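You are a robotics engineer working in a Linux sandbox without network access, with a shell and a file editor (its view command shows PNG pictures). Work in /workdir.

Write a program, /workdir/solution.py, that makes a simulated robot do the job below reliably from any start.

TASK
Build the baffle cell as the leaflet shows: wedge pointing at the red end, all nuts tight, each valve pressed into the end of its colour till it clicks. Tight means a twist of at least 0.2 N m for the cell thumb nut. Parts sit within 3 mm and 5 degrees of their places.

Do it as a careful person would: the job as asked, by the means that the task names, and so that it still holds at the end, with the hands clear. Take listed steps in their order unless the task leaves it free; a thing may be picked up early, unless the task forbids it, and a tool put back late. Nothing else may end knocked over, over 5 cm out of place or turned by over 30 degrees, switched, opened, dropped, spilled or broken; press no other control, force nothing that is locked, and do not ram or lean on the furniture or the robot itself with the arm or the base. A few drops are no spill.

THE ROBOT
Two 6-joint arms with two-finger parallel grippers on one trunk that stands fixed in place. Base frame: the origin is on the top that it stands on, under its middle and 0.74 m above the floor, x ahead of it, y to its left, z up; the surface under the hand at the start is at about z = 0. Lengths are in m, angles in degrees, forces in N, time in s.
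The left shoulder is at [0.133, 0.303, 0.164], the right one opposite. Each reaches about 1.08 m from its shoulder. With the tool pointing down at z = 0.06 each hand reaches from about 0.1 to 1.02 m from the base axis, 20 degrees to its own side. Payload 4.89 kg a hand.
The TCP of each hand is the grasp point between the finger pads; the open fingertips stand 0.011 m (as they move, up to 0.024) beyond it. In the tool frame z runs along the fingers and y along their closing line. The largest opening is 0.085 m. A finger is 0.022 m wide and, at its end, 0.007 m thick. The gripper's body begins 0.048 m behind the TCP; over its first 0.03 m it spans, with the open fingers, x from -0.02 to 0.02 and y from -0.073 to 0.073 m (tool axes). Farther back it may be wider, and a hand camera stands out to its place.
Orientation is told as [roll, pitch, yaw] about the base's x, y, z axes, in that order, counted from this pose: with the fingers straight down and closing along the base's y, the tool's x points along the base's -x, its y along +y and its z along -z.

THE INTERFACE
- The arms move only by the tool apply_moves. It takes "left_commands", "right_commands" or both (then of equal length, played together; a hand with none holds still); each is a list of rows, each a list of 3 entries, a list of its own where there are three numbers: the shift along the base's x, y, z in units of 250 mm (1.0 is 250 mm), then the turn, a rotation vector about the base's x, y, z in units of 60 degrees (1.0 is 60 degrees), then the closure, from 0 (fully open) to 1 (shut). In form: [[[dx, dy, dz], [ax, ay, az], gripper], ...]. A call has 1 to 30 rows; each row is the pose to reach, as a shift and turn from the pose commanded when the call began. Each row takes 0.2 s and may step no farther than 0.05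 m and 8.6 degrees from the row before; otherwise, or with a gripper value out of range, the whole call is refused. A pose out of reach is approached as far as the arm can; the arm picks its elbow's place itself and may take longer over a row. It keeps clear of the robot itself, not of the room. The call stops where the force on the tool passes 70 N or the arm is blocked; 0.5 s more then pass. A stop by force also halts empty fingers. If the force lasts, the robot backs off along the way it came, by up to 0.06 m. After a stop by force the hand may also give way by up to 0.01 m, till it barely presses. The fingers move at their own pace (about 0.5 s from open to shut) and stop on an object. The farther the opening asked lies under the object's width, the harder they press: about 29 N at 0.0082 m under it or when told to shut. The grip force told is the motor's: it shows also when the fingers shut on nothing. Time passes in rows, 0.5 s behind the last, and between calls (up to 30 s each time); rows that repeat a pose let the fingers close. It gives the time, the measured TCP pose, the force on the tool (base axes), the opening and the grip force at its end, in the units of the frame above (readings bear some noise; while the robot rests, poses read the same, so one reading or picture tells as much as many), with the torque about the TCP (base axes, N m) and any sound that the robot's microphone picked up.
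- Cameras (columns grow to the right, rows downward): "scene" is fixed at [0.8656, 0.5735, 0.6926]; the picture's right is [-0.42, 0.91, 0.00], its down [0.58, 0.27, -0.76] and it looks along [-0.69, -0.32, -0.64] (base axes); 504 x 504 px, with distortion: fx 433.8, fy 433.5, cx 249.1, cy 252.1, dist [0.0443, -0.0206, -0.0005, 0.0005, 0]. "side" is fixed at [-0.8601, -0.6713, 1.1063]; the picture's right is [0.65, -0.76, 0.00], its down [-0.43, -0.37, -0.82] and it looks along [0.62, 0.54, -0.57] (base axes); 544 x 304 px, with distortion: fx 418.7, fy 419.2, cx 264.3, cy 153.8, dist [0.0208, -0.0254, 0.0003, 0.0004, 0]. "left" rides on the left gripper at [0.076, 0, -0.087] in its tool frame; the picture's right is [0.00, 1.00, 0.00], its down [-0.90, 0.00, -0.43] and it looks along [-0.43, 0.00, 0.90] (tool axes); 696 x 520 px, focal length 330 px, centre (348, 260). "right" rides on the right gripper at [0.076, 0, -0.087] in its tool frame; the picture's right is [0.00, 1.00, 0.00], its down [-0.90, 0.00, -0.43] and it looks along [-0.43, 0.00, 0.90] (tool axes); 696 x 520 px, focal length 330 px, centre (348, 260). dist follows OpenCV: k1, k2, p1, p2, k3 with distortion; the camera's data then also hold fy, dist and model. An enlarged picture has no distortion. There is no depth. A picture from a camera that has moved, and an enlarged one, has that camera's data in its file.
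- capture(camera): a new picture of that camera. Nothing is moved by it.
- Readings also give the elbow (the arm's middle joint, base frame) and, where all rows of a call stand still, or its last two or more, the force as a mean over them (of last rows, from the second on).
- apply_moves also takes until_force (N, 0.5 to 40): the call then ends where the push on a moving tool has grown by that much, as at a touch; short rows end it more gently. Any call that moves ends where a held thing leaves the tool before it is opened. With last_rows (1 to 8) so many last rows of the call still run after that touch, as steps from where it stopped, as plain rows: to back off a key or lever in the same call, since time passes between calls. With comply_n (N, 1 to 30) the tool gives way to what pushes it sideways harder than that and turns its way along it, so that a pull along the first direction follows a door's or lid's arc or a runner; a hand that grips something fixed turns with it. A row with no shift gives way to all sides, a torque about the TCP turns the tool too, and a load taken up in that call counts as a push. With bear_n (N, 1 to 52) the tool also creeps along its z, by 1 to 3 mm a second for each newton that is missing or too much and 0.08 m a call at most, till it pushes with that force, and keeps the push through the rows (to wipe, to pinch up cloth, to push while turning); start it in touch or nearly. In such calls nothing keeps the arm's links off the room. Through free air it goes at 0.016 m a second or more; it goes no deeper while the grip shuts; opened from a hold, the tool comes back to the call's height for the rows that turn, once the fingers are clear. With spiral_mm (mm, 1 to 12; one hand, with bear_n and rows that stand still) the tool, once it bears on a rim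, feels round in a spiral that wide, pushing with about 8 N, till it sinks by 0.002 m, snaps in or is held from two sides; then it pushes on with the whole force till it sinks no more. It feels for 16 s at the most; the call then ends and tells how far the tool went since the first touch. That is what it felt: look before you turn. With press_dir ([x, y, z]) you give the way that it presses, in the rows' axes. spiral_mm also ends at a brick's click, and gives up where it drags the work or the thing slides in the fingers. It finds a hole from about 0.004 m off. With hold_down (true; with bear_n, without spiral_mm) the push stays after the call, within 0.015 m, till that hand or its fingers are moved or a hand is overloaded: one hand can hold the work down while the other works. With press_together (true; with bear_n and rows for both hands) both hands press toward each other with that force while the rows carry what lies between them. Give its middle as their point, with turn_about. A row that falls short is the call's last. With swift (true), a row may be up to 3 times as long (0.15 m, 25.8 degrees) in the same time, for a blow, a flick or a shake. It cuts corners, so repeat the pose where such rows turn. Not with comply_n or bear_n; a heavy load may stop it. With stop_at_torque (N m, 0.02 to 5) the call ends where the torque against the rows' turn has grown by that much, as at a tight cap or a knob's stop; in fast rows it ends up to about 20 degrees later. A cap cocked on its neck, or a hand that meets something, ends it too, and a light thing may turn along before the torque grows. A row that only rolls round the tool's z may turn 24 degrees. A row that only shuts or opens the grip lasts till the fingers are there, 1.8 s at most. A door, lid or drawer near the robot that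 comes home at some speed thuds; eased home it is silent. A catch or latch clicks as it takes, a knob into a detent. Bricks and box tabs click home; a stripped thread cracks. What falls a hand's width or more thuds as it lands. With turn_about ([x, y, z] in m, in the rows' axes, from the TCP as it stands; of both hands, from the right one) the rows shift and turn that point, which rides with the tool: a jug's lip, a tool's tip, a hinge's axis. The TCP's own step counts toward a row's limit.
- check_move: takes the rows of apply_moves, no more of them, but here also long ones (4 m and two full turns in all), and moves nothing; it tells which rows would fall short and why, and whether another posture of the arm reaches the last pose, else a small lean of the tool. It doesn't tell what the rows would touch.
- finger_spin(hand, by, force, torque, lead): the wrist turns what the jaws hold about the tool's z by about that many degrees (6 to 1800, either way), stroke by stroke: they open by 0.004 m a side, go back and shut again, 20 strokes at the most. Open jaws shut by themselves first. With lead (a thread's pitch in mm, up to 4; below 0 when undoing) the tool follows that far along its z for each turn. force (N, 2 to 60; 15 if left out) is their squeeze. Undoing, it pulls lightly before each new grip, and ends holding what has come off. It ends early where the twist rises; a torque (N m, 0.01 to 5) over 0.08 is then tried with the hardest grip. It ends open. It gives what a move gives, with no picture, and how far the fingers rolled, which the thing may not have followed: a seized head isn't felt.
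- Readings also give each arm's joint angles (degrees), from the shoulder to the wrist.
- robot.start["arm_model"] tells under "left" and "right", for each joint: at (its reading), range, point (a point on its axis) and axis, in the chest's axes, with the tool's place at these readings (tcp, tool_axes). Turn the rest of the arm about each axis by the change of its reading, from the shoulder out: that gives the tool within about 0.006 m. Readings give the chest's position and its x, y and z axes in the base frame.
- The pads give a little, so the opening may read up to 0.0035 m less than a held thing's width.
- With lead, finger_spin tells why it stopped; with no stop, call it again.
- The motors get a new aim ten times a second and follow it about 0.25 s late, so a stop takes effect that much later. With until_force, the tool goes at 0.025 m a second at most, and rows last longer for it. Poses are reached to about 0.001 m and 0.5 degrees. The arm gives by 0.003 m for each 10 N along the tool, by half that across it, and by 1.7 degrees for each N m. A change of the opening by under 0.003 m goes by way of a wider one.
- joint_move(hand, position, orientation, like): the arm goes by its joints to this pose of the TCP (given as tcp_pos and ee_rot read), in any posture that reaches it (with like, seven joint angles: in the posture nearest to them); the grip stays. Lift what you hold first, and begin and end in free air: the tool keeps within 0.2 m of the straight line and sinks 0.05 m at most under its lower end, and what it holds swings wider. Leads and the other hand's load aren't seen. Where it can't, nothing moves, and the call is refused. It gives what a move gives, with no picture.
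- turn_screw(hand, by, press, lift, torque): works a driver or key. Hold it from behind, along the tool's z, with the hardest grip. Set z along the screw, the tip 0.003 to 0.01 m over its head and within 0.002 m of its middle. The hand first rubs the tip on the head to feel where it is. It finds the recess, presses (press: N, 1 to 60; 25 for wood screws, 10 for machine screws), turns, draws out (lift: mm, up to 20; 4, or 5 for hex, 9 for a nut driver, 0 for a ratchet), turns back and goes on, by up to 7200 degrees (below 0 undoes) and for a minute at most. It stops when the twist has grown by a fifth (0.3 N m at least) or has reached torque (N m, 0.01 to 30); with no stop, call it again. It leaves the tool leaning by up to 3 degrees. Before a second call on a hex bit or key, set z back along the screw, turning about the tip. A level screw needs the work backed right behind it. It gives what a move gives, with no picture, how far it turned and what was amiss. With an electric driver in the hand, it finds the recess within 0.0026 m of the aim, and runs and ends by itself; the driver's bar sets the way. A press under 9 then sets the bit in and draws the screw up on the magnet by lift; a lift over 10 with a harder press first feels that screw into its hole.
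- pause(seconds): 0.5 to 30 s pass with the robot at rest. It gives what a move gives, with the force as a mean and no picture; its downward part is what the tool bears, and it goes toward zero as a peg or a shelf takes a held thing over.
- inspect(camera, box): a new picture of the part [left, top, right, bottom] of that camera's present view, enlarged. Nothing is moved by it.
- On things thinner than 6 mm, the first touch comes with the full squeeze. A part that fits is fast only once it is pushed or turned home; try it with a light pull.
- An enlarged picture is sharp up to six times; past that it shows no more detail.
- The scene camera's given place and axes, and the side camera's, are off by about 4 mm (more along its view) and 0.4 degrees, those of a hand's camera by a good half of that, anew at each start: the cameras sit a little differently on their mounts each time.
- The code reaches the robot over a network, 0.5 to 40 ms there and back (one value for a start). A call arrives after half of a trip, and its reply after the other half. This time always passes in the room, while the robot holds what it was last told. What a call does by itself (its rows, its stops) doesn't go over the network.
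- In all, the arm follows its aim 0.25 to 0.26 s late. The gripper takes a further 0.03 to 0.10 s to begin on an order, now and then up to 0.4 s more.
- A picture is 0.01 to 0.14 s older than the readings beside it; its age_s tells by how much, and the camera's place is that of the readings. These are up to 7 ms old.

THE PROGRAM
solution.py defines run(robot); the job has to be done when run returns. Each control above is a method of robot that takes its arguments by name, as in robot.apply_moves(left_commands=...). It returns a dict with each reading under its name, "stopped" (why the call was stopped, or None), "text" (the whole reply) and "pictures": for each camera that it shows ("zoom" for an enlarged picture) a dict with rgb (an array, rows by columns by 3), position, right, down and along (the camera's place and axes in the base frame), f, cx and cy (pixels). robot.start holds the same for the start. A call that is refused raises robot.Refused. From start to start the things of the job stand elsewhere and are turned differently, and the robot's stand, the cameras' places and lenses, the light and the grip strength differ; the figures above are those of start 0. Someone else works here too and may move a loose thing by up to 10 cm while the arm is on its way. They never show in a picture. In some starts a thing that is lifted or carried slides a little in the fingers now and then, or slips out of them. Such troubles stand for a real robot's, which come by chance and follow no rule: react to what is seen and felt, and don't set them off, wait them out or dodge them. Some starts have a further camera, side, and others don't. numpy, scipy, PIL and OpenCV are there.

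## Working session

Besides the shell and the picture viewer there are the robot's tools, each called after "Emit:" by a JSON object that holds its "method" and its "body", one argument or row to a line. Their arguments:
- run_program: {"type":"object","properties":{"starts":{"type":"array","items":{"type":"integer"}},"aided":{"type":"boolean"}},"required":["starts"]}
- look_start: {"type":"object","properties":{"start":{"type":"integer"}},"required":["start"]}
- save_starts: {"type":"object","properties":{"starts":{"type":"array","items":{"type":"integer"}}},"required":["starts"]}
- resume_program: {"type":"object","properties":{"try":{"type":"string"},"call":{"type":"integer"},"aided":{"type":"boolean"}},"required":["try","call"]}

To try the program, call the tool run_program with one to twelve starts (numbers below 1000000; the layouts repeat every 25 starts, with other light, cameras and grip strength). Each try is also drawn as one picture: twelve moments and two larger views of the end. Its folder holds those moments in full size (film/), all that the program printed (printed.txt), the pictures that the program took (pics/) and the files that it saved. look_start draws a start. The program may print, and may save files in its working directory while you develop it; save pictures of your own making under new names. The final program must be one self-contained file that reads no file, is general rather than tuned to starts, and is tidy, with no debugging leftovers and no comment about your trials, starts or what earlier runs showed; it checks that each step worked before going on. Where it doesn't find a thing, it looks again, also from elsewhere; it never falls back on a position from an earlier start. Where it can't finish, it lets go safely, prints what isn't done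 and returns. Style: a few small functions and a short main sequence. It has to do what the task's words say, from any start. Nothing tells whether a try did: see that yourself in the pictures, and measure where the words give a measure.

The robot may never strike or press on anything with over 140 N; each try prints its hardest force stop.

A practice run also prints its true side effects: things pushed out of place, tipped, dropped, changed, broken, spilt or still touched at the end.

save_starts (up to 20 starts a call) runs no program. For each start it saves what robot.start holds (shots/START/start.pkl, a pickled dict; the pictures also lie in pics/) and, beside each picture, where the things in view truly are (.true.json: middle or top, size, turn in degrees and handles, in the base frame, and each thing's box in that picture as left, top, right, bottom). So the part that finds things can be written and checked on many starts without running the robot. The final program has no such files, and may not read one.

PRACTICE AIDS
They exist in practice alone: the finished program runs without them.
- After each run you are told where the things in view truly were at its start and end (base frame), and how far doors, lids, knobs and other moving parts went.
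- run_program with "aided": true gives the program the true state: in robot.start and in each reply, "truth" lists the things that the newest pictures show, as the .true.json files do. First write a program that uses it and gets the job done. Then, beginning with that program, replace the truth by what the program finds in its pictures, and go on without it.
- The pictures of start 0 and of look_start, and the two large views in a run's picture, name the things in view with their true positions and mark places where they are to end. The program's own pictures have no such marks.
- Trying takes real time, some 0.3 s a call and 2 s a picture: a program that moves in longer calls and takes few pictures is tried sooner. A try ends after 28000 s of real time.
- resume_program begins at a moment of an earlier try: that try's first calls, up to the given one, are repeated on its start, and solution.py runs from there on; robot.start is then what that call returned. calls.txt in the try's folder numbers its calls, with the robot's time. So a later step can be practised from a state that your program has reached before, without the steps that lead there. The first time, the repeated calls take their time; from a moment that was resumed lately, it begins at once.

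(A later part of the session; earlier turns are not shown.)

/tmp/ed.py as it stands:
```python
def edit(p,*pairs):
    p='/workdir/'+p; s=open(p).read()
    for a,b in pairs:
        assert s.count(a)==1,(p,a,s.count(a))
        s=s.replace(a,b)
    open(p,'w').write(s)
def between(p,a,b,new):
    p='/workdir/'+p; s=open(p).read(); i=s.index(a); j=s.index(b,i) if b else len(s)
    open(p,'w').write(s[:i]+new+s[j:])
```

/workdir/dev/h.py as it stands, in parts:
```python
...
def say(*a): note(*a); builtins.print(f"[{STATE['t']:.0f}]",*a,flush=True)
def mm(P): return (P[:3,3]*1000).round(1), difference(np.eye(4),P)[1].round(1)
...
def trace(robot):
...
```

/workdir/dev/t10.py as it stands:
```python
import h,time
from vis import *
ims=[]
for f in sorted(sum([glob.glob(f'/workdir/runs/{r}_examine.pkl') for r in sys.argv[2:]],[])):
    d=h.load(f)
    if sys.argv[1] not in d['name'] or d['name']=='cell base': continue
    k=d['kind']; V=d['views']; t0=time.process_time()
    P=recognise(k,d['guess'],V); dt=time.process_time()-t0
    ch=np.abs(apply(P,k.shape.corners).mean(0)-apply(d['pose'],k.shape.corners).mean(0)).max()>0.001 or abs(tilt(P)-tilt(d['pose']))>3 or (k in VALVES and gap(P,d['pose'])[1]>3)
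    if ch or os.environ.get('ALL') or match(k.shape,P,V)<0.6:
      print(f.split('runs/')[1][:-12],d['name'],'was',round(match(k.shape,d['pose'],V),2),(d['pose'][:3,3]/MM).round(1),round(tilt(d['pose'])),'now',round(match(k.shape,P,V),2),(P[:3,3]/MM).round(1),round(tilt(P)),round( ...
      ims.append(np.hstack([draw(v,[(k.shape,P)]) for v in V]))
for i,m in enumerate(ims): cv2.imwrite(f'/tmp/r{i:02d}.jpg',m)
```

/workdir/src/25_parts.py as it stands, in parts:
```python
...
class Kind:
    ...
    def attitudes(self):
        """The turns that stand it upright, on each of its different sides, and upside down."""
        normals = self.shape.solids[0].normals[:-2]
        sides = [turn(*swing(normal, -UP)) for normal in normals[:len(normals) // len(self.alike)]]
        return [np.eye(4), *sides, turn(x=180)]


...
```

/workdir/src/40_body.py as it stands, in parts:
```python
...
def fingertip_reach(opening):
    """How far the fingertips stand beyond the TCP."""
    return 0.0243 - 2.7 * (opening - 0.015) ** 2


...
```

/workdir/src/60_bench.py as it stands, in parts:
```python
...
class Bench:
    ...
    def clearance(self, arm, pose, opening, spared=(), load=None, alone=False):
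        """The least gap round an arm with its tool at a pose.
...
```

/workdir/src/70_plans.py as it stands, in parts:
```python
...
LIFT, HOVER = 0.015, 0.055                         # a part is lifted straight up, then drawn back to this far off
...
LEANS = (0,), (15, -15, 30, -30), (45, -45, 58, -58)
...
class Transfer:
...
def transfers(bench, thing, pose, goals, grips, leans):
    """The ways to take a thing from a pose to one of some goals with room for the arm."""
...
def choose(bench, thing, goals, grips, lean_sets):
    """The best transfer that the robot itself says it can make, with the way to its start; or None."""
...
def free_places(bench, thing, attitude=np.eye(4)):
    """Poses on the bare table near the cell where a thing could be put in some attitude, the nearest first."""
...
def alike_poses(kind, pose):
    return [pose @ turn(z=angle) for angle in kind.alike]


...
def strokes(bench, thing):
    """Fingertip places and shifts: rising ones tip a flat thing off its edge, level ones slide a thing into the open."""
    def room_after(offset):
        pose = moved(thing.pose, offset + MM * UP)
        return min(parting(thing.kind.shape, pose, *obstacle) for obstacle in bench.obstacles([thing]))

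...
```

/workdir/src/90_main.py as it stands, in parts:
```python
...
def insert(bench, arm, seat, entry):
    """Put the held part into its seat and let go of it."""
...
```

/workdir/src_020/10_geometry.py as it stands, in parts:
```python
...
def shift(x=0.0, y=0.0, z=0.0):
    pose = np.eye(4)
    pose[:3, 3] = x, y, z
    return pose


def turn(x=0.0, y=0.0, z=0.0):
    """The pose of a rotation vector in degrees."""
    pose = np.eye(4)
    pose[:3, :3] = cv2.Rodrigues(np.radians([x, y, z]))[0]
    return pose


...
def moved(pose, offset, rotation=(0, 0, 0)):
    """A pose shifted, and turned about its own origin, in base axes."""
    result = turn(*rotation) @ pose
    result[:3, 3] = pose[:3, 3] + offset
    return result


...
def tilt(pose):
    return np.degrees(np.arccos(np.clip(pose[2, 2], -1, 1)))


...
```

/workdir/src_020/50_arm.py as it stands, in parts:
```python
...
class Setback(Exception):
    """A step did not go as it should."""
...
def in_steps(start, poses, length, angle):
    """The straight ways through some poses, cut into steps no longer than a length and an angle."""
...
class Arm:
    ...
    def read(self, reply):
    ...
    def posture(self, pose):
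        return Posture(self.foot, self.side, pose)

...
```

```bash
cd /workdir; python - <<'E'
import sys; sys.path.insert(0,'/tmp')
from ed import *
between('src/70_plans.py','    kind, flipped = thing.kind','def summit','''    kind = thing.kind
    if tilt(thing.pose) > 120:
        places, lean_sets = free_places(bench, thing, kind.attitudes[1]), [(135, -135)]
    else:
        handy = (pose for pose in free_places(bench, thing) if any(transfers(bench, thing, pose, goals, kind.grips, (0,))))
        places, lean_sets = (alike for pose in handy for alike in alike_poses(kind, pose)[:2]), LEANS
    plans = (choose(bench, thing, list(itertools.islice(places, 24)), kind.grips + kind.end_grips, lean_sets)
             for _ in range(3))
    return next(filter(None, plans), None)


''')
between('src/70_plans.py','    offsets = [turn(z=heading)','def choose_spin','''    offsets = [turn(z=heading)[:3, 0] * length for heading in range(0, 360, 15) for length in (0.04, 0.08, 0.13)]
    offsets.sort(key=lambda offset: 0.3 * abs((top + offset)[0] - 0.33) - min(room_after(offset), 0.08)
                 - np.linalg.norm(offset) / 5)
    for offset in offsets:
        if 0.1 < (top + offset)[0] < 0.47 and all(room_after(offset * share) > least for share in np.linspace(0.1, 1, 10)):
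            yield top, offset


def choose_stroke(bench, thing):
    """The first stroke that an arm has room for: the arm, its pose with shut fingers, and the shift."""
    for (place, offset), arm in itertools.product(strokes(bench, thing), bench.arms):
        poses = [shift(*(place + fingertip_reach(0) * UP)) @ turn(z=yaw) @ DOWN for yaw in range(0, 360, 30)]
        for pose in sorted(poses, key=lambda pose: abs(arm.posture(pose).roll)):
            way = [pose, *in_steps(pose, [moved(pose, offset)], 0.01, 1), moved(pose, HOVER * UP)]
            if all(bench.clearance(arm, step, 0, [thing], alone=True) > 2 * MM for step in way):
                return arm, pose, offset
    raise Setback(f"no hand can get at the {thing.kind.name}")


''')
E
cd dev; (timeout 400 python t23.py 71 33 73 1 16 28 40 41 5 64 67 > /tmp/o1.txt 2>&1 & timeout 400 python t23.py 30 47 19 34 49 57 77 76 84 87 50 55 18 53 > /tmp/o2.txt 2>&1; wait); cat /tmp/o1.txt /tmp/o2.txt | cut -c1-150
cat > sol_drop.py <<'E'
import sys
sys.path.insert(0,'/workdir/dev')
import h,vis
import numpy as np
def run(robot):
    rng=np.random.default_rng(int(abs(robot.start['right_tcp_pos'][0]*1e4+robot.start['left_tcp_pos'][1]*1e5)))
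    robot=h.trace(robot); g=vars(vis); S={'drop':False}; done=set()
    present,rows,play=g['present'],vis.Arm.rows,vis.Arm.play
    def my_present(b,arm,seat,entry):
        t=arm.held
        if t.kind.name not in done and rng.random()<(0.55 if t.kind is vis.NUT else 0.4): S['drop']=True; done.add(t.kind.name)
        try: return present(b,arm,seat,entry)
        finally: S['drop']=False
    def my_play(self,poses,**o):
        if S['drop'] and self.held:
            S['drop']=False; R=rows(self,poses); L=R[self.name+'_commands']; k=int(rng.integers(max(0,len(L)//3),len(L)-1))
            self.closure=float(np.clip(1-(self.width+0.012)/0.085,0,1))
            for r in L[k:]: r[2]=self.closure
            h.say('DROP',self.held.kind.name,k,len(L),h.mm(poses[k])[0])
            return self.read(self.robot.apply_moves(**R,**o))['stopped']
        return play(self,poses,**o)
    g['present']=my_present; vis.Arm.play=my_play
    def no_tighten(b,step): pass
    g['tighten']=no_tighten
    vis.run(robot)
E
cp sol_drop.py ../solution.py; rm -f /tmp/r??.jpg; timeout 170 python t10.py strip '020_start13[01]/o*' '020_start145/o*' '020_start128/o*'
```

```text
71 blue valve [-118 -109    9] 88 SSl30 14
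33 red valve [27 98  9] 88 SSl58 25
73 blue valve [-112 -112    9] 88 Sl58 18
1 thumb nut [-142  108   14] 180 Dr58 6
16 thumb nut [-162  -36   14] 180 SDl30 8
28 thumb nut [ 106 -112   14] 180 SSDr45 18
40 thumb nut [ 177 -106   14] 180 Dl30 9
41 thumb nut [-150   78   14] 180 Dl58 7
5 thumb nut [-180  120   14] 180 SDl30 9
64 thumb nut [-174  -44   14] 180 Dr58 4
67 blue valve [-58 -99   9] 88 Sl58 15
30 diamond baffle [-163   22   11] 90 STl15 10
47 diamond baffle [-14 -95  11] 90 SDr 5
19 thumb nut [ -90 -106   13] 90 l58 2
34 wedge baffle [115  91  11] 90 Tr 6
49 wedge baffle [-195   66   13] 90 [no hand can get at the wedge baffle] 10
57 wedge baffle [-105   96   13] 90 [no hand can get at the wedge baffle] 7
77 wedge baffle [-44  72  13] 90 STr 11
76 thumb nut [-177  -42   14] 180 Dr30 6
84 thumb nut [100  92  14] 180 SDl30 8
87 thumb nut [183 -40  14] 180 SDl45 15
50 blue valve [195 -25   9] 88 Sl45 12
55 blue valve [148 -68   9] 88 Sl45 14
18 red valve [188  15   9] 88 Sr45 12
53 red valve [ 77 120   9] 88 Sr58 15
020_start128/o043 spacer strip was 0.64 [257.5  87.7  17.4] 0 now 0.78 [257.9  87.3  14. ] 0 4.4
020_start128/o052 spacer strip was 0.56 [260.4  87.9  12.6] 0 now 0.56 [260.3  87.9  12.5] 0 4.5
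020_start130/o031 spacer strip was 0.47 [137.1 587.    0. ] 0 now 0.98 [140.5 561.1  -0. ] 0 1.2
020_start130/o055 spacer strip was 0.59 [322.4 316.   17.6] 4 now 0.75 [323.1 315.6  13.5] 0 5.1
020_start130/o085 spacer strip was 0.66 [254.7 311.7  16.7] 4 now 0.78 [255.4 311.5  12.8] 0 4.9
020_start131/o033 spacer strip was 0.73 [335.2 102.7  14.3] 4 now 0.74 [334.6 102.9  13.4] 0 5.5
020_start131/o040 spacer strip was 0.61 [268.  106.2  16.5] 4 now 0.77 [267.3 104.6  13. ] 0 3.9
020_start131/o052 spacer strip was 0.56 [268.7 104.6  17.2] 5 now 0.72 [268.4 104.6  13.4] 0 3.6
020_start145/o038 spacer strip was 0.49 [127.5 603.8  -0. ] 0 now 0.98 [124.2 578.6  -0. ] 0 0.8
020_start145/o056 spacer strip was 0.64 [299.5 348.4  15.6] 5 now 0.74 [300.2 348.   12.4] 0 5.3
020_start145/o062 spacer strip was 0.77 [299.5 347.9  13. ] 4 now 0.78 [299.9 347.9  12.9] 0 5.3
```

Emit:
{"method": "run_program", "body": {
  "starts": [154,159,160,161,162,163,164,165,166,167,169,171]
}}

```text
start 154: the program ran to its end; ended at 1716 s after 1039 calls; force stops 0; side effects: none; picture: runs/022_start154/film.png
truly, at the start (base frame, m): baffle cell base middle [0.264, 0.031, 0.026], turned -98.0 degrees; yellow wedge baffle middle [0.207, -0.317, 0.005], turned -104.0 degrees; green diamond baffle middle [0.143, -0.184, 0.005], turned -99.0 degrees; orange bar baffle middle [0.261, -0.247, 0.005], turned -18.0 degrees; black spacer strip middle [0.059, 0.197, 0.005], turned -117.0 degrees; black spacer strip middle [0.27, 0.309, 0.005], turned 95.0 degrees; clear cell window middle [0.392, 0.341, 0.015], turned 98.0 degrees; cell thumb nut middle [0.418, -0.126, 0.008], turned 73.0 degrees; cell thumb nut middle [0.347, -0.232, 0.008], turned -92.0 degrees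; cell thumb nut middle [0.237, -0.4, 0.008], turned 86.0 degrees; cell thumb nut middle [0.506, -0.331, 0.008], turned 0.0 degrees; red cell valve middle [0.468, -0.046, 0.029], turned -180.0 degrees; blue cell valve middle [0.444, 0.174, 0.029], turned 84.0 degrees; leaflet middle [0.616, -0.027, 0.133], turned -89.0 degrees; fitting stand middle [0.425, 0.07, 0.01], turned -90.0 degrees; clipboard middle [1.0, -0.24, 0.169], turned -172.0 degrees
truly, at the end (base frame, m): baffle cell base middle [0.263, 0.032, 0.026], turned -98.0 degrees; yellow wedge baffle middle [0.271, 0.086, 0.018], turned -98.0 degrees; green diamond baffle middle [0.263, 0.032, 0.018], turned 82.0 degrees; orange bar baffle middle [0.257, -0.02, 0.018], turned 82.0 degrees; black spacer strip middle [0.231, 0.037, 0.018], turned -98.0 degrees; black spacer strip middle [0.297, 0.027, 0.018], turned 82.0 degrees; clear cell window middle [0.264, 0.032, 0.038], turned 82.0 degrees; cell thumb nut middle [0.241, 0.113, 0.05], turned 110.0 degrees; cell thumb nut middle [0.286, -0.05, 0.05], turned 68.0 degrees; cell thumb nut middle [0.22, -0.041, 0.05], turned 110.0 degrees; cell thumb nut middle [0.307, 0.104, 0.05], turned 53.0 degrees; red cell valve middle [0.284, 0.15, 0.052], turned -98.0 degrees; blue cell valve middle [0.252, -0.088, 0.052], turned -97.0 degrees
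[257] DROP diamond baffle 13 20 [265.   31.4 120. ]
[262] Setback: the diamond baffle is not in the hand.
[455] Setback: the bar baffle is not where it was.
[750] detour spacer strip
[816] DROP spacer strip 13 22 [225.7  51.8 120. ]
[822] Setback: the spacer strip is not in the hand.
[1128] DROP thumb nut 7 12 [287.4 -51.  109.5]
[1132] Setback: the thumb nut is not in the hand.
[1221] detour thumb nut
[1221] stroke thumb nut left [ 513.1 -100.8   43.4] [ 46.6 173.9   0. ] [-6. 34. 12.] 0.3
[1262] Setback: the thumb nut is not where it was.
[1707] The baffle cell is built.

start 159: the program ran to its end; ended at 1944 s after 1097 calls; force stops 0; side effects: none; picture: runs/022_start159/film.png
truly, at the start (base frame, m): baffle cell base middle [0.216, 0.049, 0.026], turned -8.0 degrees; yellow wedge baffle middle [0.107, -0.206, 0.005], turned 68.0 degrees; green diamond baffle middle [0.267, -0.124, 0.005], turned -105.0 degrees; orange bar baffle middle [0.234, -0.18, 0.005], turned 139.0 degrees; black spacer strip middle [0.255, 0.411, 0.005], turned -90.0 degrees; black spacer strip middle [0.182, 0.253, 0.005], turned 94.0 degrees; clear cell window middle [0.332, 0.321, 0.015], turned -86.0 degrees; cell thumb nut middle [0.178, -0.055, 0.008], turned 165.0 degrees; cell thumb nut middle [0.335, -0.17, 0.008], turned -101.0 degrees; cell thumb nut middle [0.318, -0.292, 0.008], turned 4.0 degrees; cell thumb nut middle [0.469, -0.158, 0.008], turned 180.0 degrees; red cell valve middle [0.416, -0.011, 0.029], turned 167.0 degrees; blue cell valve middle [0.352, 0.15, 0.029], turned 67.0 degrees; leaflet middle [0.612, 0.094, 0.133], turned -90.0 degrees; fitting stand middle [0.425, 0.17, 0.01], turned -90.0 degrees; baffle logbook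 middle [0.595, 0.48, 0.007], turned -86.0 degrees
truly, at the end (base frame, m): baffle cell base middle [0.216, 0.049, 0.026], turned -8.0 degrees; yellow wedge baffle middle [0.162, 0.056, 0.018], turned -8.0 degrees; green diamond baffle middle [0.216, 0.05, 0.018], turned -8.0 degrees; orange bar baffle middle [0.268, 0.042, 0.018], turned 172.0 degrees; black spacer strip middle [0.212, 0.015, 0.018], turned -8.0 degrees; black spacer strip middle [0.22, 0.083, 0.018], turned 172.0 degrees; clear cell window middle [0.216, 0.049, 0.038], turned 172.0 degrees; cell thumb nut middle [0.144, 0.093, 0.05], turned 21.0 degrees; cell thumb nut middle [0.134, 0.027, 0.05], turned -107.0 degrees; cell thumb nut middle [0.289, 0.005, 0.05], turned 28.0 degrees; cell thumb nut middle [0.298, 0.071, 0.05], turned -173.0 degrees; red cell valve middle [0.098, 0.071, 0.052], turned -9.0 degrees; blue cell valve middle [0.336, 0.037, 0.052], turned -8.0 degrees
[211] DROP wedge baffle 24 26 [152.2 -24.5 120. ]
[221] Setback: the wedge baffle is not in the hand.
[603] Setback: the fingers met something beside the spacer strip.
[748] Setback: the fingers met something beside the spacer strip.
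[889] Setback: the fingers met something beside the spacer strip.
[1070] detour spacer strip
[1070] stroke spacer strip left [215.   16.4  46.6] [ 90.  155.9   0. ] [  34. -126.    0.] 0.6
[1134] Setback: the spacer strip is not where it was.
[1335] DROP thumb nut 7 9 [135.8  28.  108.6]
[1337] Setback: the thumb nut is not in the hand.
[1586] Setback: the right arm stopped in row 1 (right hand): the held thing left the tool; the commanded pose is now the measured one.
[1934] The baffle cell is built.

start 160: the program ran to its end; ended at 334 s after 198 calls; force stops 0; side effects: none; picture: runs/022_start160/film.png
truly, at the start (base frame, m): baffle cell base middle [0.303, 0.025, 0.026], turned -176.0 degrees; yellow wedge baffle middle [0.116, -0.243, 0.005], turned 34.0 degrees; green diamond baffle middle [0.097, -0.077, 0.005], turned -163.0 degrees; orange bar baffle middle [0.038, -0.149, 0.005], turned -98.0 degrees; black spacer strip middle [0.227, 0.21, 0.005], turned -173.0 degrees; black spacer strip middle [0.245, 0.361, 0.005], turned -105.0 degrees; clear cell window middle [0.391, 0.387, 0.015], turned -100.0 degrees; cell thumb nut middle [0.213, -0.142, 0.008], turned -90.0 degrees; cell thumb nut middle [0.298, -0.071, 0.008], turned 46.0 degrees; cell thumb nut middle [0.217, -0.209, 0.008], turned -147.0 degrees; cell thumb nut middle [0.427, -0.183, 0.008], turned 115.0 degrees; red cell valve middle [0.378, 0.128, 0.037], turned -89.0 degrees; blue cell valve middle [0.437, 0.183, 0.029], turned -17.0 degrees; leaflet middle [0.616, -0.001, 0.133], turned -90.0 degrees; baffle logbook middle [0.595, 0.48, 0.007], turned -86.0 degrees; fitting stand middle [0.373, 0.158, 0.01], turned -89.0 degrees
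truly, at the end (base frame, m): baffle cell base middle [0.303, 0.025, 0.026], turned -176.0 degrees; yellow wedge baffle middle [0.357, 0.03, 0.018], turned -176.0 degrees; green diamond baffle middle [0.303, 0.025, 0.018], turned -176.0 degrees; orange bar baffle middle [0.038, -0.149, 0.005], turned -98.0 degrees; black spacer strip middle [0.227, 0.21, 0.005], turned -173.0 degrees; black spacer strip middle [0.245, 0.361, 0.005], turned -105.0 degrees; clear cell window middle [0.391, 0.387, 0.015], turned -100.0 degrees; cell thumb nut middle [0.213, -0.142, 0.008], turned -90.0 degrees; cell thumb nut middle [0.298, -0.071, 0.008], turned 46.0 degrees; cell thumb nut middle [0.217, -0.209, 0.008], turned -147.0 degrees; cell thumb nut middle [0.427, -0.183, 0.008], turned 115.0 degrees; red cell valve middle [0.378, 0.128, 0.037], turned -89.0 degrees; blue cell valve middle [0.437, 0.183, 0.029], turned -17.0 degrees
[323] Setback: the left arm has no free way to [-0.04  0.22  0.46].
[328] Setback: the left arm has no free way to [-0.04  0.22  0.46].
[331] Setback: the left arm has no free way to [-0.04  0.22  0.46].
[334] Setback: the left arm has no free way to [-0.04  0.22  0.46].
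[334] Setback: the left arm has no free way to [-0.04  0.22  0.46].
[334] Setback: the left arm has no free way to [-0.04  0.22  0.46].
[334] Stopped: the bar baffle could not be fitted. Not done: bar baffle, spacer strip, spacer strip, window, thumb nut, thumb nut, thumb nut, thumb nut, red valve, blue valve.

start 161: the program ran to its end; ended at 1394 s after 846 calls; force stops 0; side effects: none; picture: runs/022_start161/film.png
truly, at the start (base frame, m): baffle cell base middle [0.19, -0.043, 0.026], turned -131.0 degrees; yellow wedge baffle middle [0.359, -0.374, 0.005], turned -179.0 degrees; green diamond baffle middle [0.133, -0.256, 0.005], turned -170.0 degrees; orange bar baffle middle [0.261, -0.329, 0.005], turned -96.0 degrees; black spacer strip middle [0.182, 0.231, 0.005], turned 148.0 degrees; black spacer strip middle [0.3, 0.275, 0.005], turned -90.0 degrees; clear cell window middle [0.385, 0.312, 0.015], turned -84.0 degrees; cell thumb nut middle [0.297, -0.279, 0.008], turned 4.0 degrees; cell thumb nut middle [0.414, -0.193, 0.008], turned -70.0 degrees; cell thumb nut middle [0.348, -0.246, 0.008], turned 178.0 degrees; cell thumb nut middle [0.369, -0.308, 0.008], turned -10.0 degrees; red cell valve middle [0.382, 0.09, 0.029], turned 163.0 degrees; blue cell valve middle [0.419, -0.016, 0.037], turned -107.0 degrees; leaflet middle [0.618, 0.023, 0.133], turned -92.0 degrees; fitting stand middle [0.406, -0.043, 0.01], turned -107.0 degrees; hose chart middle [0.589, -0.74, 0.133], turned -90.0 degrees
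truly, at the end (base frame, m): baffle cell base middle [0.189, -0.042, 0.026], turned -131.0 degrees; yellow wedge baffle middle [0.224, 0.0, 0.018], turned -131.0 degrees; green diamond baffle middle [0.189, -0.042, 0.018], turned -130.0 degrees; orange bar baffle middle [0.155, -0.081, 0.018], turned -130.0 degrees; black spacer strip middle [0.215, -0.064, 0.018], turned 50.0 degrees; black spacer strip middle [0.164, -0.02, 0.018], turned -131.0 degrees; clear cell window middle [0.19, -0.042, 0.038], turned -131.0 degrees; cell thumb nut middle [0.164, -0.123, 0.05], turned -5.0 degrees; cell thumb nut middle [0.215, 0.039, 0.05], turned -79.0 degrees; cell thumb nut middle [0.265, -0.004, 0.05], turned -162.0 degrees; cell thumb nut middle [0.113, -0.08, 0.05], turned -22.0 degrees; red cell valve middle [0.271, 0.046, 0.052], turned -131.0 degrees; blue cell valve middle [0.115, -0.136, 0.052], turned -131.0 degrees
[180] DROP wedge baffle 19 21 [220.7  -6.9  79. ]
[186] Setback: the wedge baffle is not in the hand.
[444] DROP spacer strip 20 29 [198.2 -43.8 120. ]
[451] Setback: the spacer strip is not in the hand.
[717] Setback: the right arm stopped in row 7 (right hand): the held thing left the tool; the commanded pose is now the measured one.
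[907] DROP thumb nut 12 16 [216.3  37.4 110.4]
[911] Setback: the thumb nut is not in the hand.
[1385] The baffle cell is built.

start 162: the program ran to its end; ended at 1832 s after 1071 calls; force stops 0; side effects: none; picture: runs/022_start162/film.png
truly, at the start (base frame, m): baffle cell base middle [0.242, 0.057, 0.026], turned -52.0 degrees; yellow wedge baffle middle [0.309, -0.361, 0.005], turned -73.0 degrees; green diamond baffle middle [0.245, -0.124, 0.005], turned -58.0 degrees; orange bar baffle middle [0.172, -0.179, 0.005], turned 20.0 degrees; black spacer strip middle [0.116, 0.297, 0.005], turned -166.0 degrees; black spacer strip middle [0.279, 0.323, 0.005], turned -77.0 degrees; clear cell window middle [0.405, 0.375, 0.015], turned -93.0 degrees; cell thumb nut middle [0.307, -0.183, 0.008], turned 145.0 degrees; cell thumb nut middle [0.38, -0.127, 0.008], turned 172.0 degrees; cell thumb nut middle [0.427, -0.299, 0.008], turned 66.0 degrees; cell thumb nut middle [0.371, -0.2, 0.008], turned 129.0 degrees; red cell valve middle [0.403, 0.201, 0.029], turned -76.0 degrees; blue cell valve middle [0.483, 0.175, 0.029], turned -95.0 degrees; leaflet middle [0.615, 0.032, 0.133], turned -90.0 degrees; fitting stand middle [0.425, 0.12, 0.01], turned -90.0 degrees; baffle logbook middle [0.595, 0.43, 0.007], turned -86.0 degrees
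truly, at the end (base frame, m): baffle cell base middle [0.242, 0.057, 0.026], turned -52.0 degrees; yellow wedge baffle middle [0.208, 0.099, 0.018], turned -52.0 degrees; green diamond baffle middle [0.243, 0.056, 0.018], turned -51.0 degrees; orange bar baffle middle [0.275, 0.016, 0.018], turned 128.0 degrees; black spacer strip middle [0.217, 0.035, 0.018], turned 128.0 degrees; black spacer strip middle [0.269, 0.077, 0.018], turned -52.0 degrees; clear cell window middle [0.244, 0.056, 0.038], turned -52.0 degrees; cell thumb nut middle [0.317, 0.016, 0.05], turned 168.0 degrees; cell thumb nut middle [0.168, 0.097, 0.05], turned -153.0 degrees; cell thumb nut middle [0.265, -0.025, 0.05], turned 141.0 degrees; cell thumb nut middle [0.22, 0.138, 0.05], turned -179.0 degrees; red cell valve middle [0.172, 0.154, 0.052], turned -51.0 degrees; blue cell valve middle [0.321, -0.035, 0.052], turned -51.0 degrees
[373] DROP spacer strip 14 21 [284.5  72.8 120. ]
[378] Setback: the spacer strip is not in the hand.
[477] detour spacer strip
[477] stroke spacer strip left [282.7 114.8  33.7] [ 46.6 173.9   0. ] [21. 77.  0.] 1.4
[561] detour spacer strip
[561] stroke spacer strip left [269.1  76.9  47.1] [ 46.6 173.9   0. ] [ 34. 126.   0.] 0.6
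[618] Setback: the spacer strip is not where it was.
[1081] DROP thumb nut 7 17 [ 326.7 -130.4  100.2]
[1085] Setback: the thumb nut is not in the hand.
[1173] detour thumb nut
[1326] DROP red valve 12 17 [167.7 150.5 131.3]
[1330] Setback: the red valve is not in the hand.
[1444] Setback: the red valve is not where it was.
[1531] detour red valve
[1531] stroke red valve left [173.3 122.6  86.6] [ 46.6 173.9   0. ] [126. -34.   0.] 1.2
[1598] Setback: the red valve is not where it was.
[1824] The baffle cell is built.

start 163: the program ran to its end; ended at 1766 s after 1049 calls; force stops 0; side effects: none; picture: runs/022_start163/film.png
truly, at the start (base frame, m): baffle cell base middle [0.213, -0.022, 0.026], turned -171.0 degrees; yellow wedge baffle middle [0.21, -0.303, 0.005], turned 10.0 degrees; green diamond baffle middle [0.314, -0.233, 0.005], turned -102.0 degrees; orange bar baffle middle [0.328, -0.132, 0.005], turned 173.0 degrees; black spacer strip middle [0.113, 0.148, 0.005], turned -1.0 degrees; black spacer strip middle [0.416, 0.257, 0.005], turned -102.0 degrees; clear cell window middle [0.26, 0.313, 0.015], turned 70.0 degrees; cell thumb nut middle [0.415, -0.151, 0.008], turned 134.0 degrees; cell thumb nut middle [0.382, -0.272, 0.008], turned -81.0 degrees; cell thumb nut middle [0.422, -0.339, 0.008], turned -29.0 degrees; cell thumb nut middle [0.353, -0.404, 0.008], turned -120.0 degrees; red cell valve middle [0.47, 0.026, 0.029], turned 55.0 degrees; blue cell valve middle [0.457, 0.095, 0.037], turned -102.0 degrees; leaflet middle [0.603, 0.02, 0.133], turned -91.0 degrees; fitting stand middle [0.446, 0.067, 0.01], turned -102.0 degrees; baffle logbook middle [0.595, 0.38, 0.007], turned -86.0 degrees
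truly, at the end (base frame, m): baffle cell base middle [0.213, -0.022, 0.026], turned -171.0 degrees; yellow wedge baffle middle [0.267, -0.013, 0.018], turned -172.0 degrees; green diamond baffle middle [0.213, -0.022, 0.018], turned -172.0 degrees; orange bar baffle middle [0.161, -0.029, 0.018], turned -171.0 degrees; black spacer strip middle [0.218, -0.054, 0.018], turned 9.0 degrees; black spacer strip middle [0.209, 0.011, 0.018], turned -171.0 degrees; clear cell window middle [0.213, -0.021, 0.038], turned 9.0 degrees; cell thumb nut middle [0.285, 0.023, 0.05], turned 172.0 degrees; cell thumb nut middle [0.141, -0.066, 0.05], turned -21.0 degrees; cell thumb nut middle [0.295, -0.042, 0.05], turned 2.0 degrees; cell thumb nut middle [0.131, -0.001, 0.05], turned -53.0 degrees; red cell valve middle [0.333, -0.008, 0.052], turned -170.0 degrees; blue cell valve middle [0.095, -0.044, 0.052], turned -171.0 degrees
[170] detour wedge baffle
[170] stroke wedge baffle left [ 211.1 -303.5   33.5] [ 90.  155.9   0. ] [  34. -126.    0.] 0.8
[215] detour wedge baffle
[215] stroke wedge baffle left [ 244.2 -431.9   32.1] [ 90.  155.9   0. ] [-5. 35. 12.] 0.9
[231] Setback: the wedge baffle is not where it was.
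[371] Setback: the left arm stopped in row 24 (left hand): the held thing left the tool; the commanded pose is now the measured one.
[492] DROP wedge baffle 13 28 [ 256.5 -101.7  120. ]
[498] Setback: the wedge baffle is not in the hand.
[679] DROP diamond baffle 9 23 [ 260.8 -121.8   79.9]
[685] Setback: the diamond baffle is not in the hand.
[863] DROP bar baffle 13 19 [162.8 -30.9  99.7]
[868] Setback: the bar baffle sits badly in the hand.
[1382] DROP thumb nut 8 16 [ 326.9 -117.9  102.4]
[1386] Setback: the thumb nut is not in the hand.
[1757] The baffle cell is built.

start 164: the program ran to its end; ended at 1267 s after 658 calls; force stops 0; side effects: none; picture: runs/022_start164/film.png
truly, at the start (base frame, m): baffle cell base middle [0.273, 0.107, 0.026], turned -91.0 degrees; yellow wedge baffle middle [0.341, -0.073, 0.005], turned 48.0 degrees; green diamond baffle middle [0.096, 0.083, 0.005], turned -59.0 degrees; orange bar baffle middle [0.212, -0.131, 0.005], turned 161.0 degrees; black spacer strip middle [0.142, 0.26, 0.005], turned -96.0 degrees; black spacer strip middle [0.262, 0.459, 0.005], turned 106.0 degrees; clear cell window middle [0.401, 0.374, 0.015], turned -90.0 degrees; cell thumb nut middle [0.278, -0.121, 0.008], turned -118.0 degrees; cell thumb nut middle [0.426, -0.025, 0.008], turned -133.0 degrees; cell thumb nut middle [0.413, -0.114, 0.008], turned -102.0 degrees; cell thumb nut middle [0.313, -0.251, 0.008], turned 169.0 degrees; red cell valve middle [0.363, 0.119, 0.029], turned -174.0 degrees; blue cell valve middle [0.43, 0.2, 0.037], turned -90.0 degrees; baffle logbook middle [0.595, 0.48, 0.007], turned -86.0 degrees; leaflet middle [0.583, 0.079, 0.133], turned -85.0 degrees; fitting stand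 middle [0.425, 0.17, 0.01], turned -90.0 degrees
truly, at the end (base frame, m): baffle cell base middle [0.273, 0.107, 0.026], turned -91.0 degrees; yellow wedge baffle middle [0.275, 0.162, 0.018], turned -92.0 degrees; green diamond baffle middle [0.273, 0.107, 0.018], turned 89.0 degrees; orange bar baffle middle [0.271, 0.055, 0.018], turned 88.0 degrees; black spacer strip middle [0.307, 0.107, 0.018], turned -91.0 degrees; black spacer strip middle [0.241, 0.109, 0.018], turned 89.0 degrees; clear cell window middle [0.284, 0.128, 0.066], turned -92.0 degrees; cell thumb nut middle [0.278, -0.121, 0.008], turned -118.0 degrees; cell thumb nut middle [0.426, -0.025, 0.008], turned -133.0 degrees; cell thumb nut middle [0.413, -0.114, 0.008], turned -102.0 degrees; cell thumb nut middle [0.313, -0.251, 0.008], turned 169.0 degrees; red cell valve middle [0.363, 0.119, 0.029], turned -174.0 degrees; blue cell valve middle [0.43, 0.2, 0.037], turned -90.0 degrees
[460] DROP spacer strip 6 20 [259.7 286.1 120. ]
[465] Setback: the spacer strip is not in the hand.
[657] DROP window 13 20 [272.6 107.8 160. ]
[662] Setback: the window is not in the hand.
[788] Setback: the window is not where it was.
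[910] Setback: the window is not where it was.
[1022] Setback: the window is not where it was.
[1122] Setback: the window is not where it was.
[1246] Setback: the window is not where it was.
[1246] Stopped: the window could not be fitted. Not done: window, thumb nut, thumb nut, thumb nut, thumb nut, red valve, blue valve.

start 165: the program ran to its end; ended at 846 s after 455 calls; force stops 0; side effects: none; picture: runs/022_start165/film.png
truly, at the start (base frame, m): baffle cell base middle [0.307, 0.121, 0.026], turned -90.0 degrees; yellow wedge baffle middle [0.166, -0.054, 0.005], turned -33.0 degrees; green diamond baffle middle [0.155, 0.07, 0.005], turned -63.0 degrees; orange bar baffle middle [0.249, -0.099, 0.005], turned -84.0 degrees; black spacer strip middle [0.135, 0.207, 0.005], turned 135.0 degrees; black spacer strip middle [0.282, 0.451, 0.005], turned 127.0 degrees; clear cell window middle [0.418, 0.455, 0.015], turned -88.0 degrees; cell thumb nut middle [0.419, -0.142, 0.008], turned -97.0 degrees; cell thumb nut middle [0.469, -0.061, 0.008], turned -115.0 degrees; cell thumb nut middle [0.332, -0.073, 0.008], turned -143.0 degrees; cell thumb nut middle [0.349, -0.234, 0.008], turned -144.0 degrees; red cell valve middle [0.461, 0.023, 0.029], turned 28.0 degrees; blue cell valve middle [0.427, 0.182, 0.029], turned 115.0 degrees; leaflet middle [0.609, 0.077, 0.133], turned -91.0 degrees; fitting stand middle [0.404, 0.137, 0.01], turned -83.0 degrees; baffle logbook middle [0.595, 0.48, 0.007], turned -86.0 degrees
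truly, at the end (base frame, m): baffle cell base middle [0.307, 0.121, 0.026], turned -90.0 degrees; yellow wedge baffle middle [0.307, 0.175, 0.018], turned -90.0 degrees; green diamond baffle middle [0.284, 0.115, 0.018], turned -86.0 degrees; orange bar baffle middle [0.249, -0.099, 0.005], turned -84.0 degrees; black spacer strip middle [0.135, 0.207, 0.005], turned 135.0 degrees; black spacer strip middle [0.282, 0.451, 0.005], turned 127.0 degrees; clear cell window middle [0.418, 0.455, 0.015], turned -88.0 degrees; cell thumb nut middle [0.419, -0.142, 0.008], turned -97.0 degrees; cell thumb nut middle [0.469, -0.061, 0.008], turned -115.0 degrees; cell thumb nut middle [0.332, -0.073, 0.008], turned -143.0 degrees; cell thumb nut middle [0.349, -0.234, 0.008], turned -144.0 degrees; red cell valve middle [0.461, 0.023, 0.029], turned 28.0 degrees; blue cell valve middle [0.427, 0.182, 0.029], turned 115.0 degrees
[250] DROP diamond baffle 7 12 [306.8 120.2  79.6]
[253] Setback: the diamond baffle is not in the hand.
[367] Setback: the fingers met something beside the diamond baffle.
[483] Setback: the fingers met something beside the diamond baffle.
[600] Setback: the fingers met something beside the diamond baffle.
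[719] Setback: the fingers met something beside the diamond baffle.
[835] Setback: the fingers met something beside the diamond baffle.
[835] Stopped: the diamond baffle could not be fitted. Not done: diamond baffle, bar baffle, spacer strip, spacer strip, window, thumb nut, thumb nut, thumb nut, thumb nut, red valve, blue valve.

start 166: the program ran to its end; ended at 2715 s after 1512 calls; force stops 0; side effects: none; picture: runs/022_start166/film.png
truly, at the start (base frame, m): baffle cell base middle [0.329, 0.107, 0.026], turned -90.0 degrees; yellow wedge baffle middle [0.343, -0.294, 0.005], turned 140.0 degrees; green diamond baffle middle [0.216, -0.073, 0.005], turned -160.0 degrees; orange bar baffle middle [0.143, -0.188, 0.005], turned 146.0 degrees; black spacer strip middle [0.119, 0.172, 0.005], turned 53.0 degrees; black spacer strip middle [0.238, 0.394, 0.005], turned -57.0 degrees; clear cell window middle [0.419, 0.401, 0.015], turned -94.0 degrees; cell thumb nut middle [0.44, 0.006, 0.008], turned -155.0 degrees; cell thumb nut middle [0.449, -0.044, 0.008], turned 170.0 degrees; cell thumb nut middle [0.38, -0.077, 0.008], turned -105.0 degrees; cell thumb nut middle [0.449, -0.182, 0.008], turned -1.0 degrees; red cell valve middle [0.434, 0.078, 0.029], turned -4.0 degrees; blue cell valve middle [0.466, 0.152, 0.029], turned -86.0 degrees; leaflet middle [0.606, 0.087, 0.133], turned -89.0 degrees; baffle logbook middle [0.595, 0.48, 0.007], turned -86.0 degrees; fitting stand middle [0.425, 0.17, 0.01], turned -90.0 degrees
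truly, at the end (base frame, m): baffle cell base middle [0.329, 0.107, 0.026], turned -90.0 degrees; yellow wedge baffle middle [0.329, 0.162, 0.018], turned -90.0 degrees; green diamond baffle middle [0.328, 0.107, 0.018], turned -90.0 degrees; orange bar baffle middle [0.329, 0.055, 0.018], turned 89.0 degrees; black spacer strip middle [0.361, 0.106, 0.018], turned 90.0 degrees; black spacer strip middle [0.295, 0.106, 0.018], turned -90.0 degrees; clear cell window middle [0.329, 0.106, 0.038], turned -91.0 degrees; cell thumb nut middle [0.296, 0.185, 0.05], turned -142.0 degrees; cell thumb nut middle [0.362, 0.185, 0.05], turned 55.0 degrees; cell thumb nut middle [0.361, 0.029, 0.05], turned -92.0 degrees; cell thumb nut middle [0.222, 0.106, 0.008], turned 74.0 degrees; red cell valve middle [0.434, 0.078, 0.029], turned -4.0 degrees; blue cell valve middle [0.466, 0.152, 0.029], turned -86.0 degrees
[243] Setback: the diamond baffle is not where it was.
[377] DROP diamond baffle 24 26 [326.8 105.  120. ]
[380] Setback: the right arm stopped in row 12 (right hand): the held thing left the tool; the commanded pose is now the measured one.
[553] DROP bar baffle 22 26 [311.6  32.1 120. ]
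[561] Setback: the bar baffle is not in the hand.
[675] Setback: the fingers met something beside the bar baffle.
[790] Setback: the fingers met something beside the bar baffle.
[904] Setback: the fingers met something beside the bar baffle.
[1157] DROP spacer strip 7 20 [271.2 235.6 120. ]
[1162] Setback: the spacer strip is not in the hand.
[1254] detour spacer strip
[1254] stroke spacer strip right [270.7 276.9  36.8] [  90.  -155.9   -0. ] [-35.  -1.  12.] 0.9
[1575] DROP thumb nut 15 17 [361.  182.9 110. ]
[1579] Setback: the thumb nut is not in the hand.
[1819] Setback: the thumb nut does not go into its place.
[1999] Setback: the left arm stopped in row 2 (left hand): the force on the tool changed by as much as was asked; the commanded pose now lies on the row's line, as far along as the tool got.
[2251] Setback: the thumb nut does not go into its place.
[2386] Setback: the left arm stopped in row 7 (left hand): the held thing left the tool; the commanded pose is now the measured one.
[2487] detour thumb nut
[2690] Setback: the thumb nut does not go into its place.
[2690] Stopped: the thumb nut could not be fitted. Not done: thumb nut, thumb nut, red valve, blue valve.

start 167: the program ran to its end; ended at 1164 s after 652 calls; force stops 0; side effects: none; picture: runs/022_start167/film.png
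truly, at the start (base frame, m): baffle cell base middle [0.289, 0.086, 0.026], turned -95.0 degrees; yellow wedge baffle middle [0.21, -0.305, 0.005], turned 75.0 degrees; green diamond baffle middle [0.152, -0.135, 0.005], turned 78.0 degrees; orange bar baffle middle [0.215, -0.194, 0.005], turned 101.0 degrees; black spacer strip middle [0.157, 0.124, 0.005], turned 84.0 degrees; black spacer strip middle [0.198, 0.34, 0.005], turned 115.0 degrees; clear cell window middle [0.392, 0.379, 0.015], turned -88.0 degrees; cell thumb nut middle [0.418, -0.081, 0.008], turned 91.0 degrees; cell thumb nut middle [0.371, -0.149, 0.008], turned 156.0 degrees; cell thumb nut middle [0.351, -0.314, 0.008], turned -174.0 degrees; cell thumb nut middle [0.288, -0.101, 0.008], turned -79.0 degrees; red cell valve middle [0.439, -0.008, 0.029], turned 34.0 degrees; blue cell valve middle [0.472, 0.126, 0.029], turned -173.0 degrees; leaflet middle [0.61, 0.037, 0.133], turned -90.0 degrees; baffle logbook middle [0.595, 0.43, 0.007], turned -86.0 degrees; fitting stand middle [0.425, 0.12, 0.01], turned -90.0 degrees
truly, at the end (base frame, m): baffle cell base middle [0.288, 0.086, 0.026], turned -95.0 degrees; yellow wedge baffle middle [0.293, 0.14, 0.018], turned -94.0 degrees; green diamond baffle middle [0.288, 0.085, 0.018], turned -95.0 degrees; orange bar baffle middle [0.283, 0.034, 0.018], turned 84.0 degrees; black spacer strip middle [0.321, 0.083, 0.018], turned 85.0 degrees; black spacer strip middle [0.264, 0.089, 0.024], turned 85.0 degrees; clear cell window middle [0.392, 0.379, 0.015], turned -88.0 degrees; cell thumb nut middle [0.418, -0.081, 0.008], turned 91.0 degrees; cell thumb nut middle [0.371, -0.149, 0.008], turned 156.0 degrees; cell thumb nut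 middle [0.351, -0.314, 0.008], turned -174.0 degrees; cell thumb nut middle [0.288, -0.101, 0.008], turned -79.0 degrees; red cell valve middle [0.439, -0.008, 0.029], turned 34.0 degrees; blue cell valve middle [0.472, 0.126, 0.029], turned -173.0 degrees
[264] DROP diamond baffle 14 20 [289.2  85.5  99.5]
[268] Setback: the diamond baffle is not in the hand.
[374] detour diamond baffle
[374] stroke diamond baffle left [388.   82.3  46.7] [ 46.6 173.9   0. ] [ -34. -126.    0.] 0.8
[426] Setback: the diamond baffle is not where it was.
[527] detour diamond baffle
[527] stroke diamond baffle left [385.5  78.2  47. ] [ 46.6 173.9   0. ] [ -0. -80.   0.] 1.0
[580] Setback: the diamond baffle is not where it was.
[679] detour diamond baffle
[679] stroke diamond baffle left [388.2  65.6  46.1] [ 46.6 173.9   0. ] [ -34. -126.    0.] 1.1
[734] Setback: the diamond baffle is not where it was.
[1047] DROP spacer strip 14 18 [252.2  62.5  97.9]
[1052] Setback: the spacer strip is not in the hand.
[1156] Setback: the left arm has no free way to [-0.04  0.22  0.46].
[1162] Setback: the left arm has no free way to [-0.04  0.22  0.46].
[1162] Setback: the left arm has no free way to [-0.04  0.22  0.46].
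[1162] Setback: the left arm has no free way to [-0.04  0.22  0.46].
[1162] Setback: the left arm has no free way to [-0.04  0.22  0.46].
[1162] Stopped: the spacer strip could not be fitted. Not done: spacer strip, window, thumb nut, thumb nut, thumb nut, thumb nut, red valve, blue valve.

start 169: the program ran to its end; ended at 1303 s after 703 calls; force stops 1, the hardest at 70 N; side effects: none; picture: runs/022_start169/film.png
truly, at the start (base frame, m): baffle cell base middle [0.3, 0.321, 0.026], turned -90.0 degrees; yellow wedge baffle middle [0.229, 0.016, 0.005], turned 137.0 degrees; green diamond baffle middle [0.25, 0.072, 0.005], turned 88.0 degrees; orange bar baffle middle [0.289, -0.003, 0.005], turned 58.0 degrees; black spacer strip middle [0.172, 0.256, 0.005], turned 85.0 degrees; black spacer strip middle [0.153, 0.565, 0.005], turned -58.0 degrees; clear cell window middle [0.338, 0.595, 0.015], turned 62.0 degrees; cell thumb nut middle [0.361, 0.136, 0.008], turned -47.0 degrees; cell thumb nut middle [0.357, 0.078, 0.008], turned -58.0 degrees; cell thumb nut middle [0.399, 0.021, 0.008], turned -149.0 degrees; cell thumb nut middle [0.456, 0.055, 0.008], turned 44.0 degrees; red cell valve middle [0.46, 0.258, 0.029], turned 56.0 degrees; blue cell valve middle [0.392, 0.395, 0.029], turned -165.0 degrees; fitting stand middle [0.425, 0.37, 0.01], turned -90.0 degrees; leaflet middle [0.62, 0.323, 0.133], turned -89.0 degrees; baffle logbook middle [0.595, 0.68, 0.007], turned -86.0 degrees
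truly, at the end (base frame, m): baffle cell base middle [0.298, 0.319, 0.026], turned -91.0 degrees; yellow wedge baffle middle [0.299, 0.373, 0.018], turned -91.0 degrees; green diamond baffle middle [0.297, 0.32, 0.018], turned 89.0 degrees; orange bar baffle middle [0.297, 0.267, 0.018], turned 89.0 degrees; black spacer strip middle [0.331, 0.32, 0.018], turned 89.0 degrees; black spacer strip middle [0.153, 0.565, 0.005], turned -58.0 degrees; clear cell window middle [0.338, 0.595, 0.015], turned 62.0 degrees; cell thumb nut middle [0.361, 0.136, 0.008], turned -47.0 degrees; cell thumb nut middle [0.357, 0.078, 0.008], turned -58.0 degrees; cell thumb nut middle [0.399, 0.021, 0.008], turned -149.0 degrees; cell thumb nut middle [0.456, 0.055, 0.008], turned 44.0 degrees; red cell valve middle [0.46, 0.258, 0.029], turned 56.0 degrees; blue cell valve middle [0.392, 0.395, 0.029], turned -165.0 degrees; fitting stand middle [0.425, 0.37, 0.01], turned -90.0 degrees
[188] DROP wedge baffle 20 26 [272.2 240.1 120. ]
[198] Setback: the wedge baffle is not in the hand.
[304] detour wedge baffle
[304] stroke wedge baffle left [360.4 135.6  51.7] [ 46.6 173.9   0. ] [69. 40.  0.] 0.9
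[315] Setback: the wedge baffle is not where it was.
[418] detour wedge baffle
[418] stroke wedge baffle left [285.2 235.8  64.6] [  0. 180.   0.] [ 34. 126.   0.] 0.6
[484] Setback: the wedge baffle is not where it was.
[591] detour wedge baffle
[591] stroke wedge baffle left [280.  255.9  46.2] [  46.6 -173.9   -0. ] [ 65. 113.   0.] 0.7
[647] Setback: the wedge baffle is not where it was.
[778] Setback: the wedge baffle is not in the hand.
[1091] DROP spacer strip 5 15 [249.5 258.8 120. ]
[1095] Setback: the spacer strip is not in the hand.
[1290] Setback: the left arm has no free way to [-0.04  0.22  0.46].
[1293] Setback: the left arm has no free way to [-0.04  0.22  0.46].
[1295] Setback: the left arm has no free way to [-0.04  0.22  0.46].
[1297] Setback: the left arm has no free way to [-0.04  0.22  0.46].
[1299] Setback: the left arm has no free way to [-0.04  0.22  0.46].
[1300] Setback: the left arm has no free way to [-0.04  0.22  0.46].
[1300] Stopped: the spacer strip could not be fitted. Not done: spacer strip, window, thumb nut, thumb nut, thumb nut, thumb nut, red valve, blue valve.

start 171: the program ran to its end; ended at 1413 s after 772 calls; force stops 0; side effects: none; picture: runs/022_start171/film.png
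truly, at the start (base frame, m): baffle cell base middle [0.294, 0.133, 0.026], turned -94.0 degrees; yellow wedge baffle middle [0.212, -0.1, 0.005], turned -92.0 degrees; green diamond baffle middle [0.195, 0.08, 0.005], turned -21.0 degrees; orange bar baffle middle [0.184, -0.033, 0.005], turned -37.0 degrees; black spacer strip middle [0.342, 0.356, 0.005], turned 6.0 degrees; black spacer strip middle [0.123, 0.113, 0.005], turned -101.0 degrees; clear cell window middle [0.388, 0.505, 0.015], turned 66.0 degrees; cell thumb nut middle [0.339, -0.062, 0.008], turned -167.0 degrees; cell thumb nut middle [0.404, 0.105, 0.008], turned 101.0 degrees; cell thumb nut middle [0.292, -0.116, 0.008], turned 85.0 degrees; cell thumb nut middle [0.493, -0.081, 0.008], turned 78.0 degrees; red cell valve middle [0.479, 0.118, 0.029], turned 12.0 degrees; blue cell valve middle [0.489, 0.254, 0.029], turned 42.0 degrees; leaflet middle [0.624, 0.143, 0.133], turned -90.0 degrees; fitting stand middle [0.425, 0.22, 0.01], turned -90.0 degrees; baffle logbook middle [0.595, 0.53, 0.007], turned -86.0 degrees
truly, at the end (base frame, m): baffle cell base middle [0.294, 0.133, 0.026], turned -94.0 degrees; yellow wedge baffle middle [0.299, 0.188, 0.018], turned -95.0 degrees; green diamond baffle middle [0.294, 0.133, 0.018], turned 85.0 degrees; orange bar baffle middle [0.29, 0.081, 0.018], turned -95.0 degrees; black spacer strip middle [0.311, 0.222, 0.041], turned 66.0 degrees; black spacer strip middle [0.327, 0.13, 0.018], turned 85.0 degrees; clear cell window middle [0.388, 0.505, 0.015], turned 66.0 degrees; cell thumb nut middle [0.339, -0.062, 0.008], turned -167.0 degrees; cell thumb nut middle [0.404, 0.105, 0.008], turned 101.0 degrees; cell thumb nut middle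 [0.292, -0.116, 0.008], turned 85.0 degrees; cell thumb nut middle [0.493, -0.081, 0.008], turned 78.0 degrees; red cell valve middle [0.479, 0.118, 0.029], turned 12.0 degrees; blue cell valve middle [0.489, 0.254, 0.029], turned 42.0 degrees
[182] DROP wedge baffle 11 21 [278.8 113.1 120. ]
[188] Setback: the wedge baffle is not in the hand.
[304] Setback: the fingers met something beside the wedge baffle.
[480] DROP diamond baffle 17 25 [288.9 129.4 120. ]
[485] Setback: the diamond baffle is not in the hand.
[800] DROP spacer strip 14 28 [281.2 201.  120. ]
[806] Setback: the spacer strip is not in the hand.
[903] detour spacer strip
[903] stroke spacer strip left [582.8 623.3  28. ] [  46.6 -173.9   -0. ] [  2. -35.  12.] 0.2
[932] detour spacer strip
[932] stroke spacer strip left [608.9 607.7  30.9] [  46.6 -173.9   -0. ] [  3. -35.  12.] 0.1
[976] Setback: the spacer strip is not where it was.
[1069] detour spacer strip
[1069] Setback: no hand can get at the spacer strip.
[1179] Setback: the spacer strip is not where it was.
[1272] detour spacer strip
[1272] stroke spacer strip left [583.8 603.1  28.2] [  46.6 -173.9   -0. ] [  3. -35.  12.] 0.1
[1282] Setback: the spacer strip is not where it was.
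[1390] detour spacer strip
[1390] stroke spacer strip left [584.  602.7  29. ] [  46.6 -173.9   -0. ] [  3. -35.  12.] 0.1
[1399] Setback: the spacer strip is not where it was.
[1399] Stopped: the spacer strip could not be fitted. Not done: spacer strip, window, thumb nut, thumb nut, thumb nut, thumb nut, red valve, blue valve.
```

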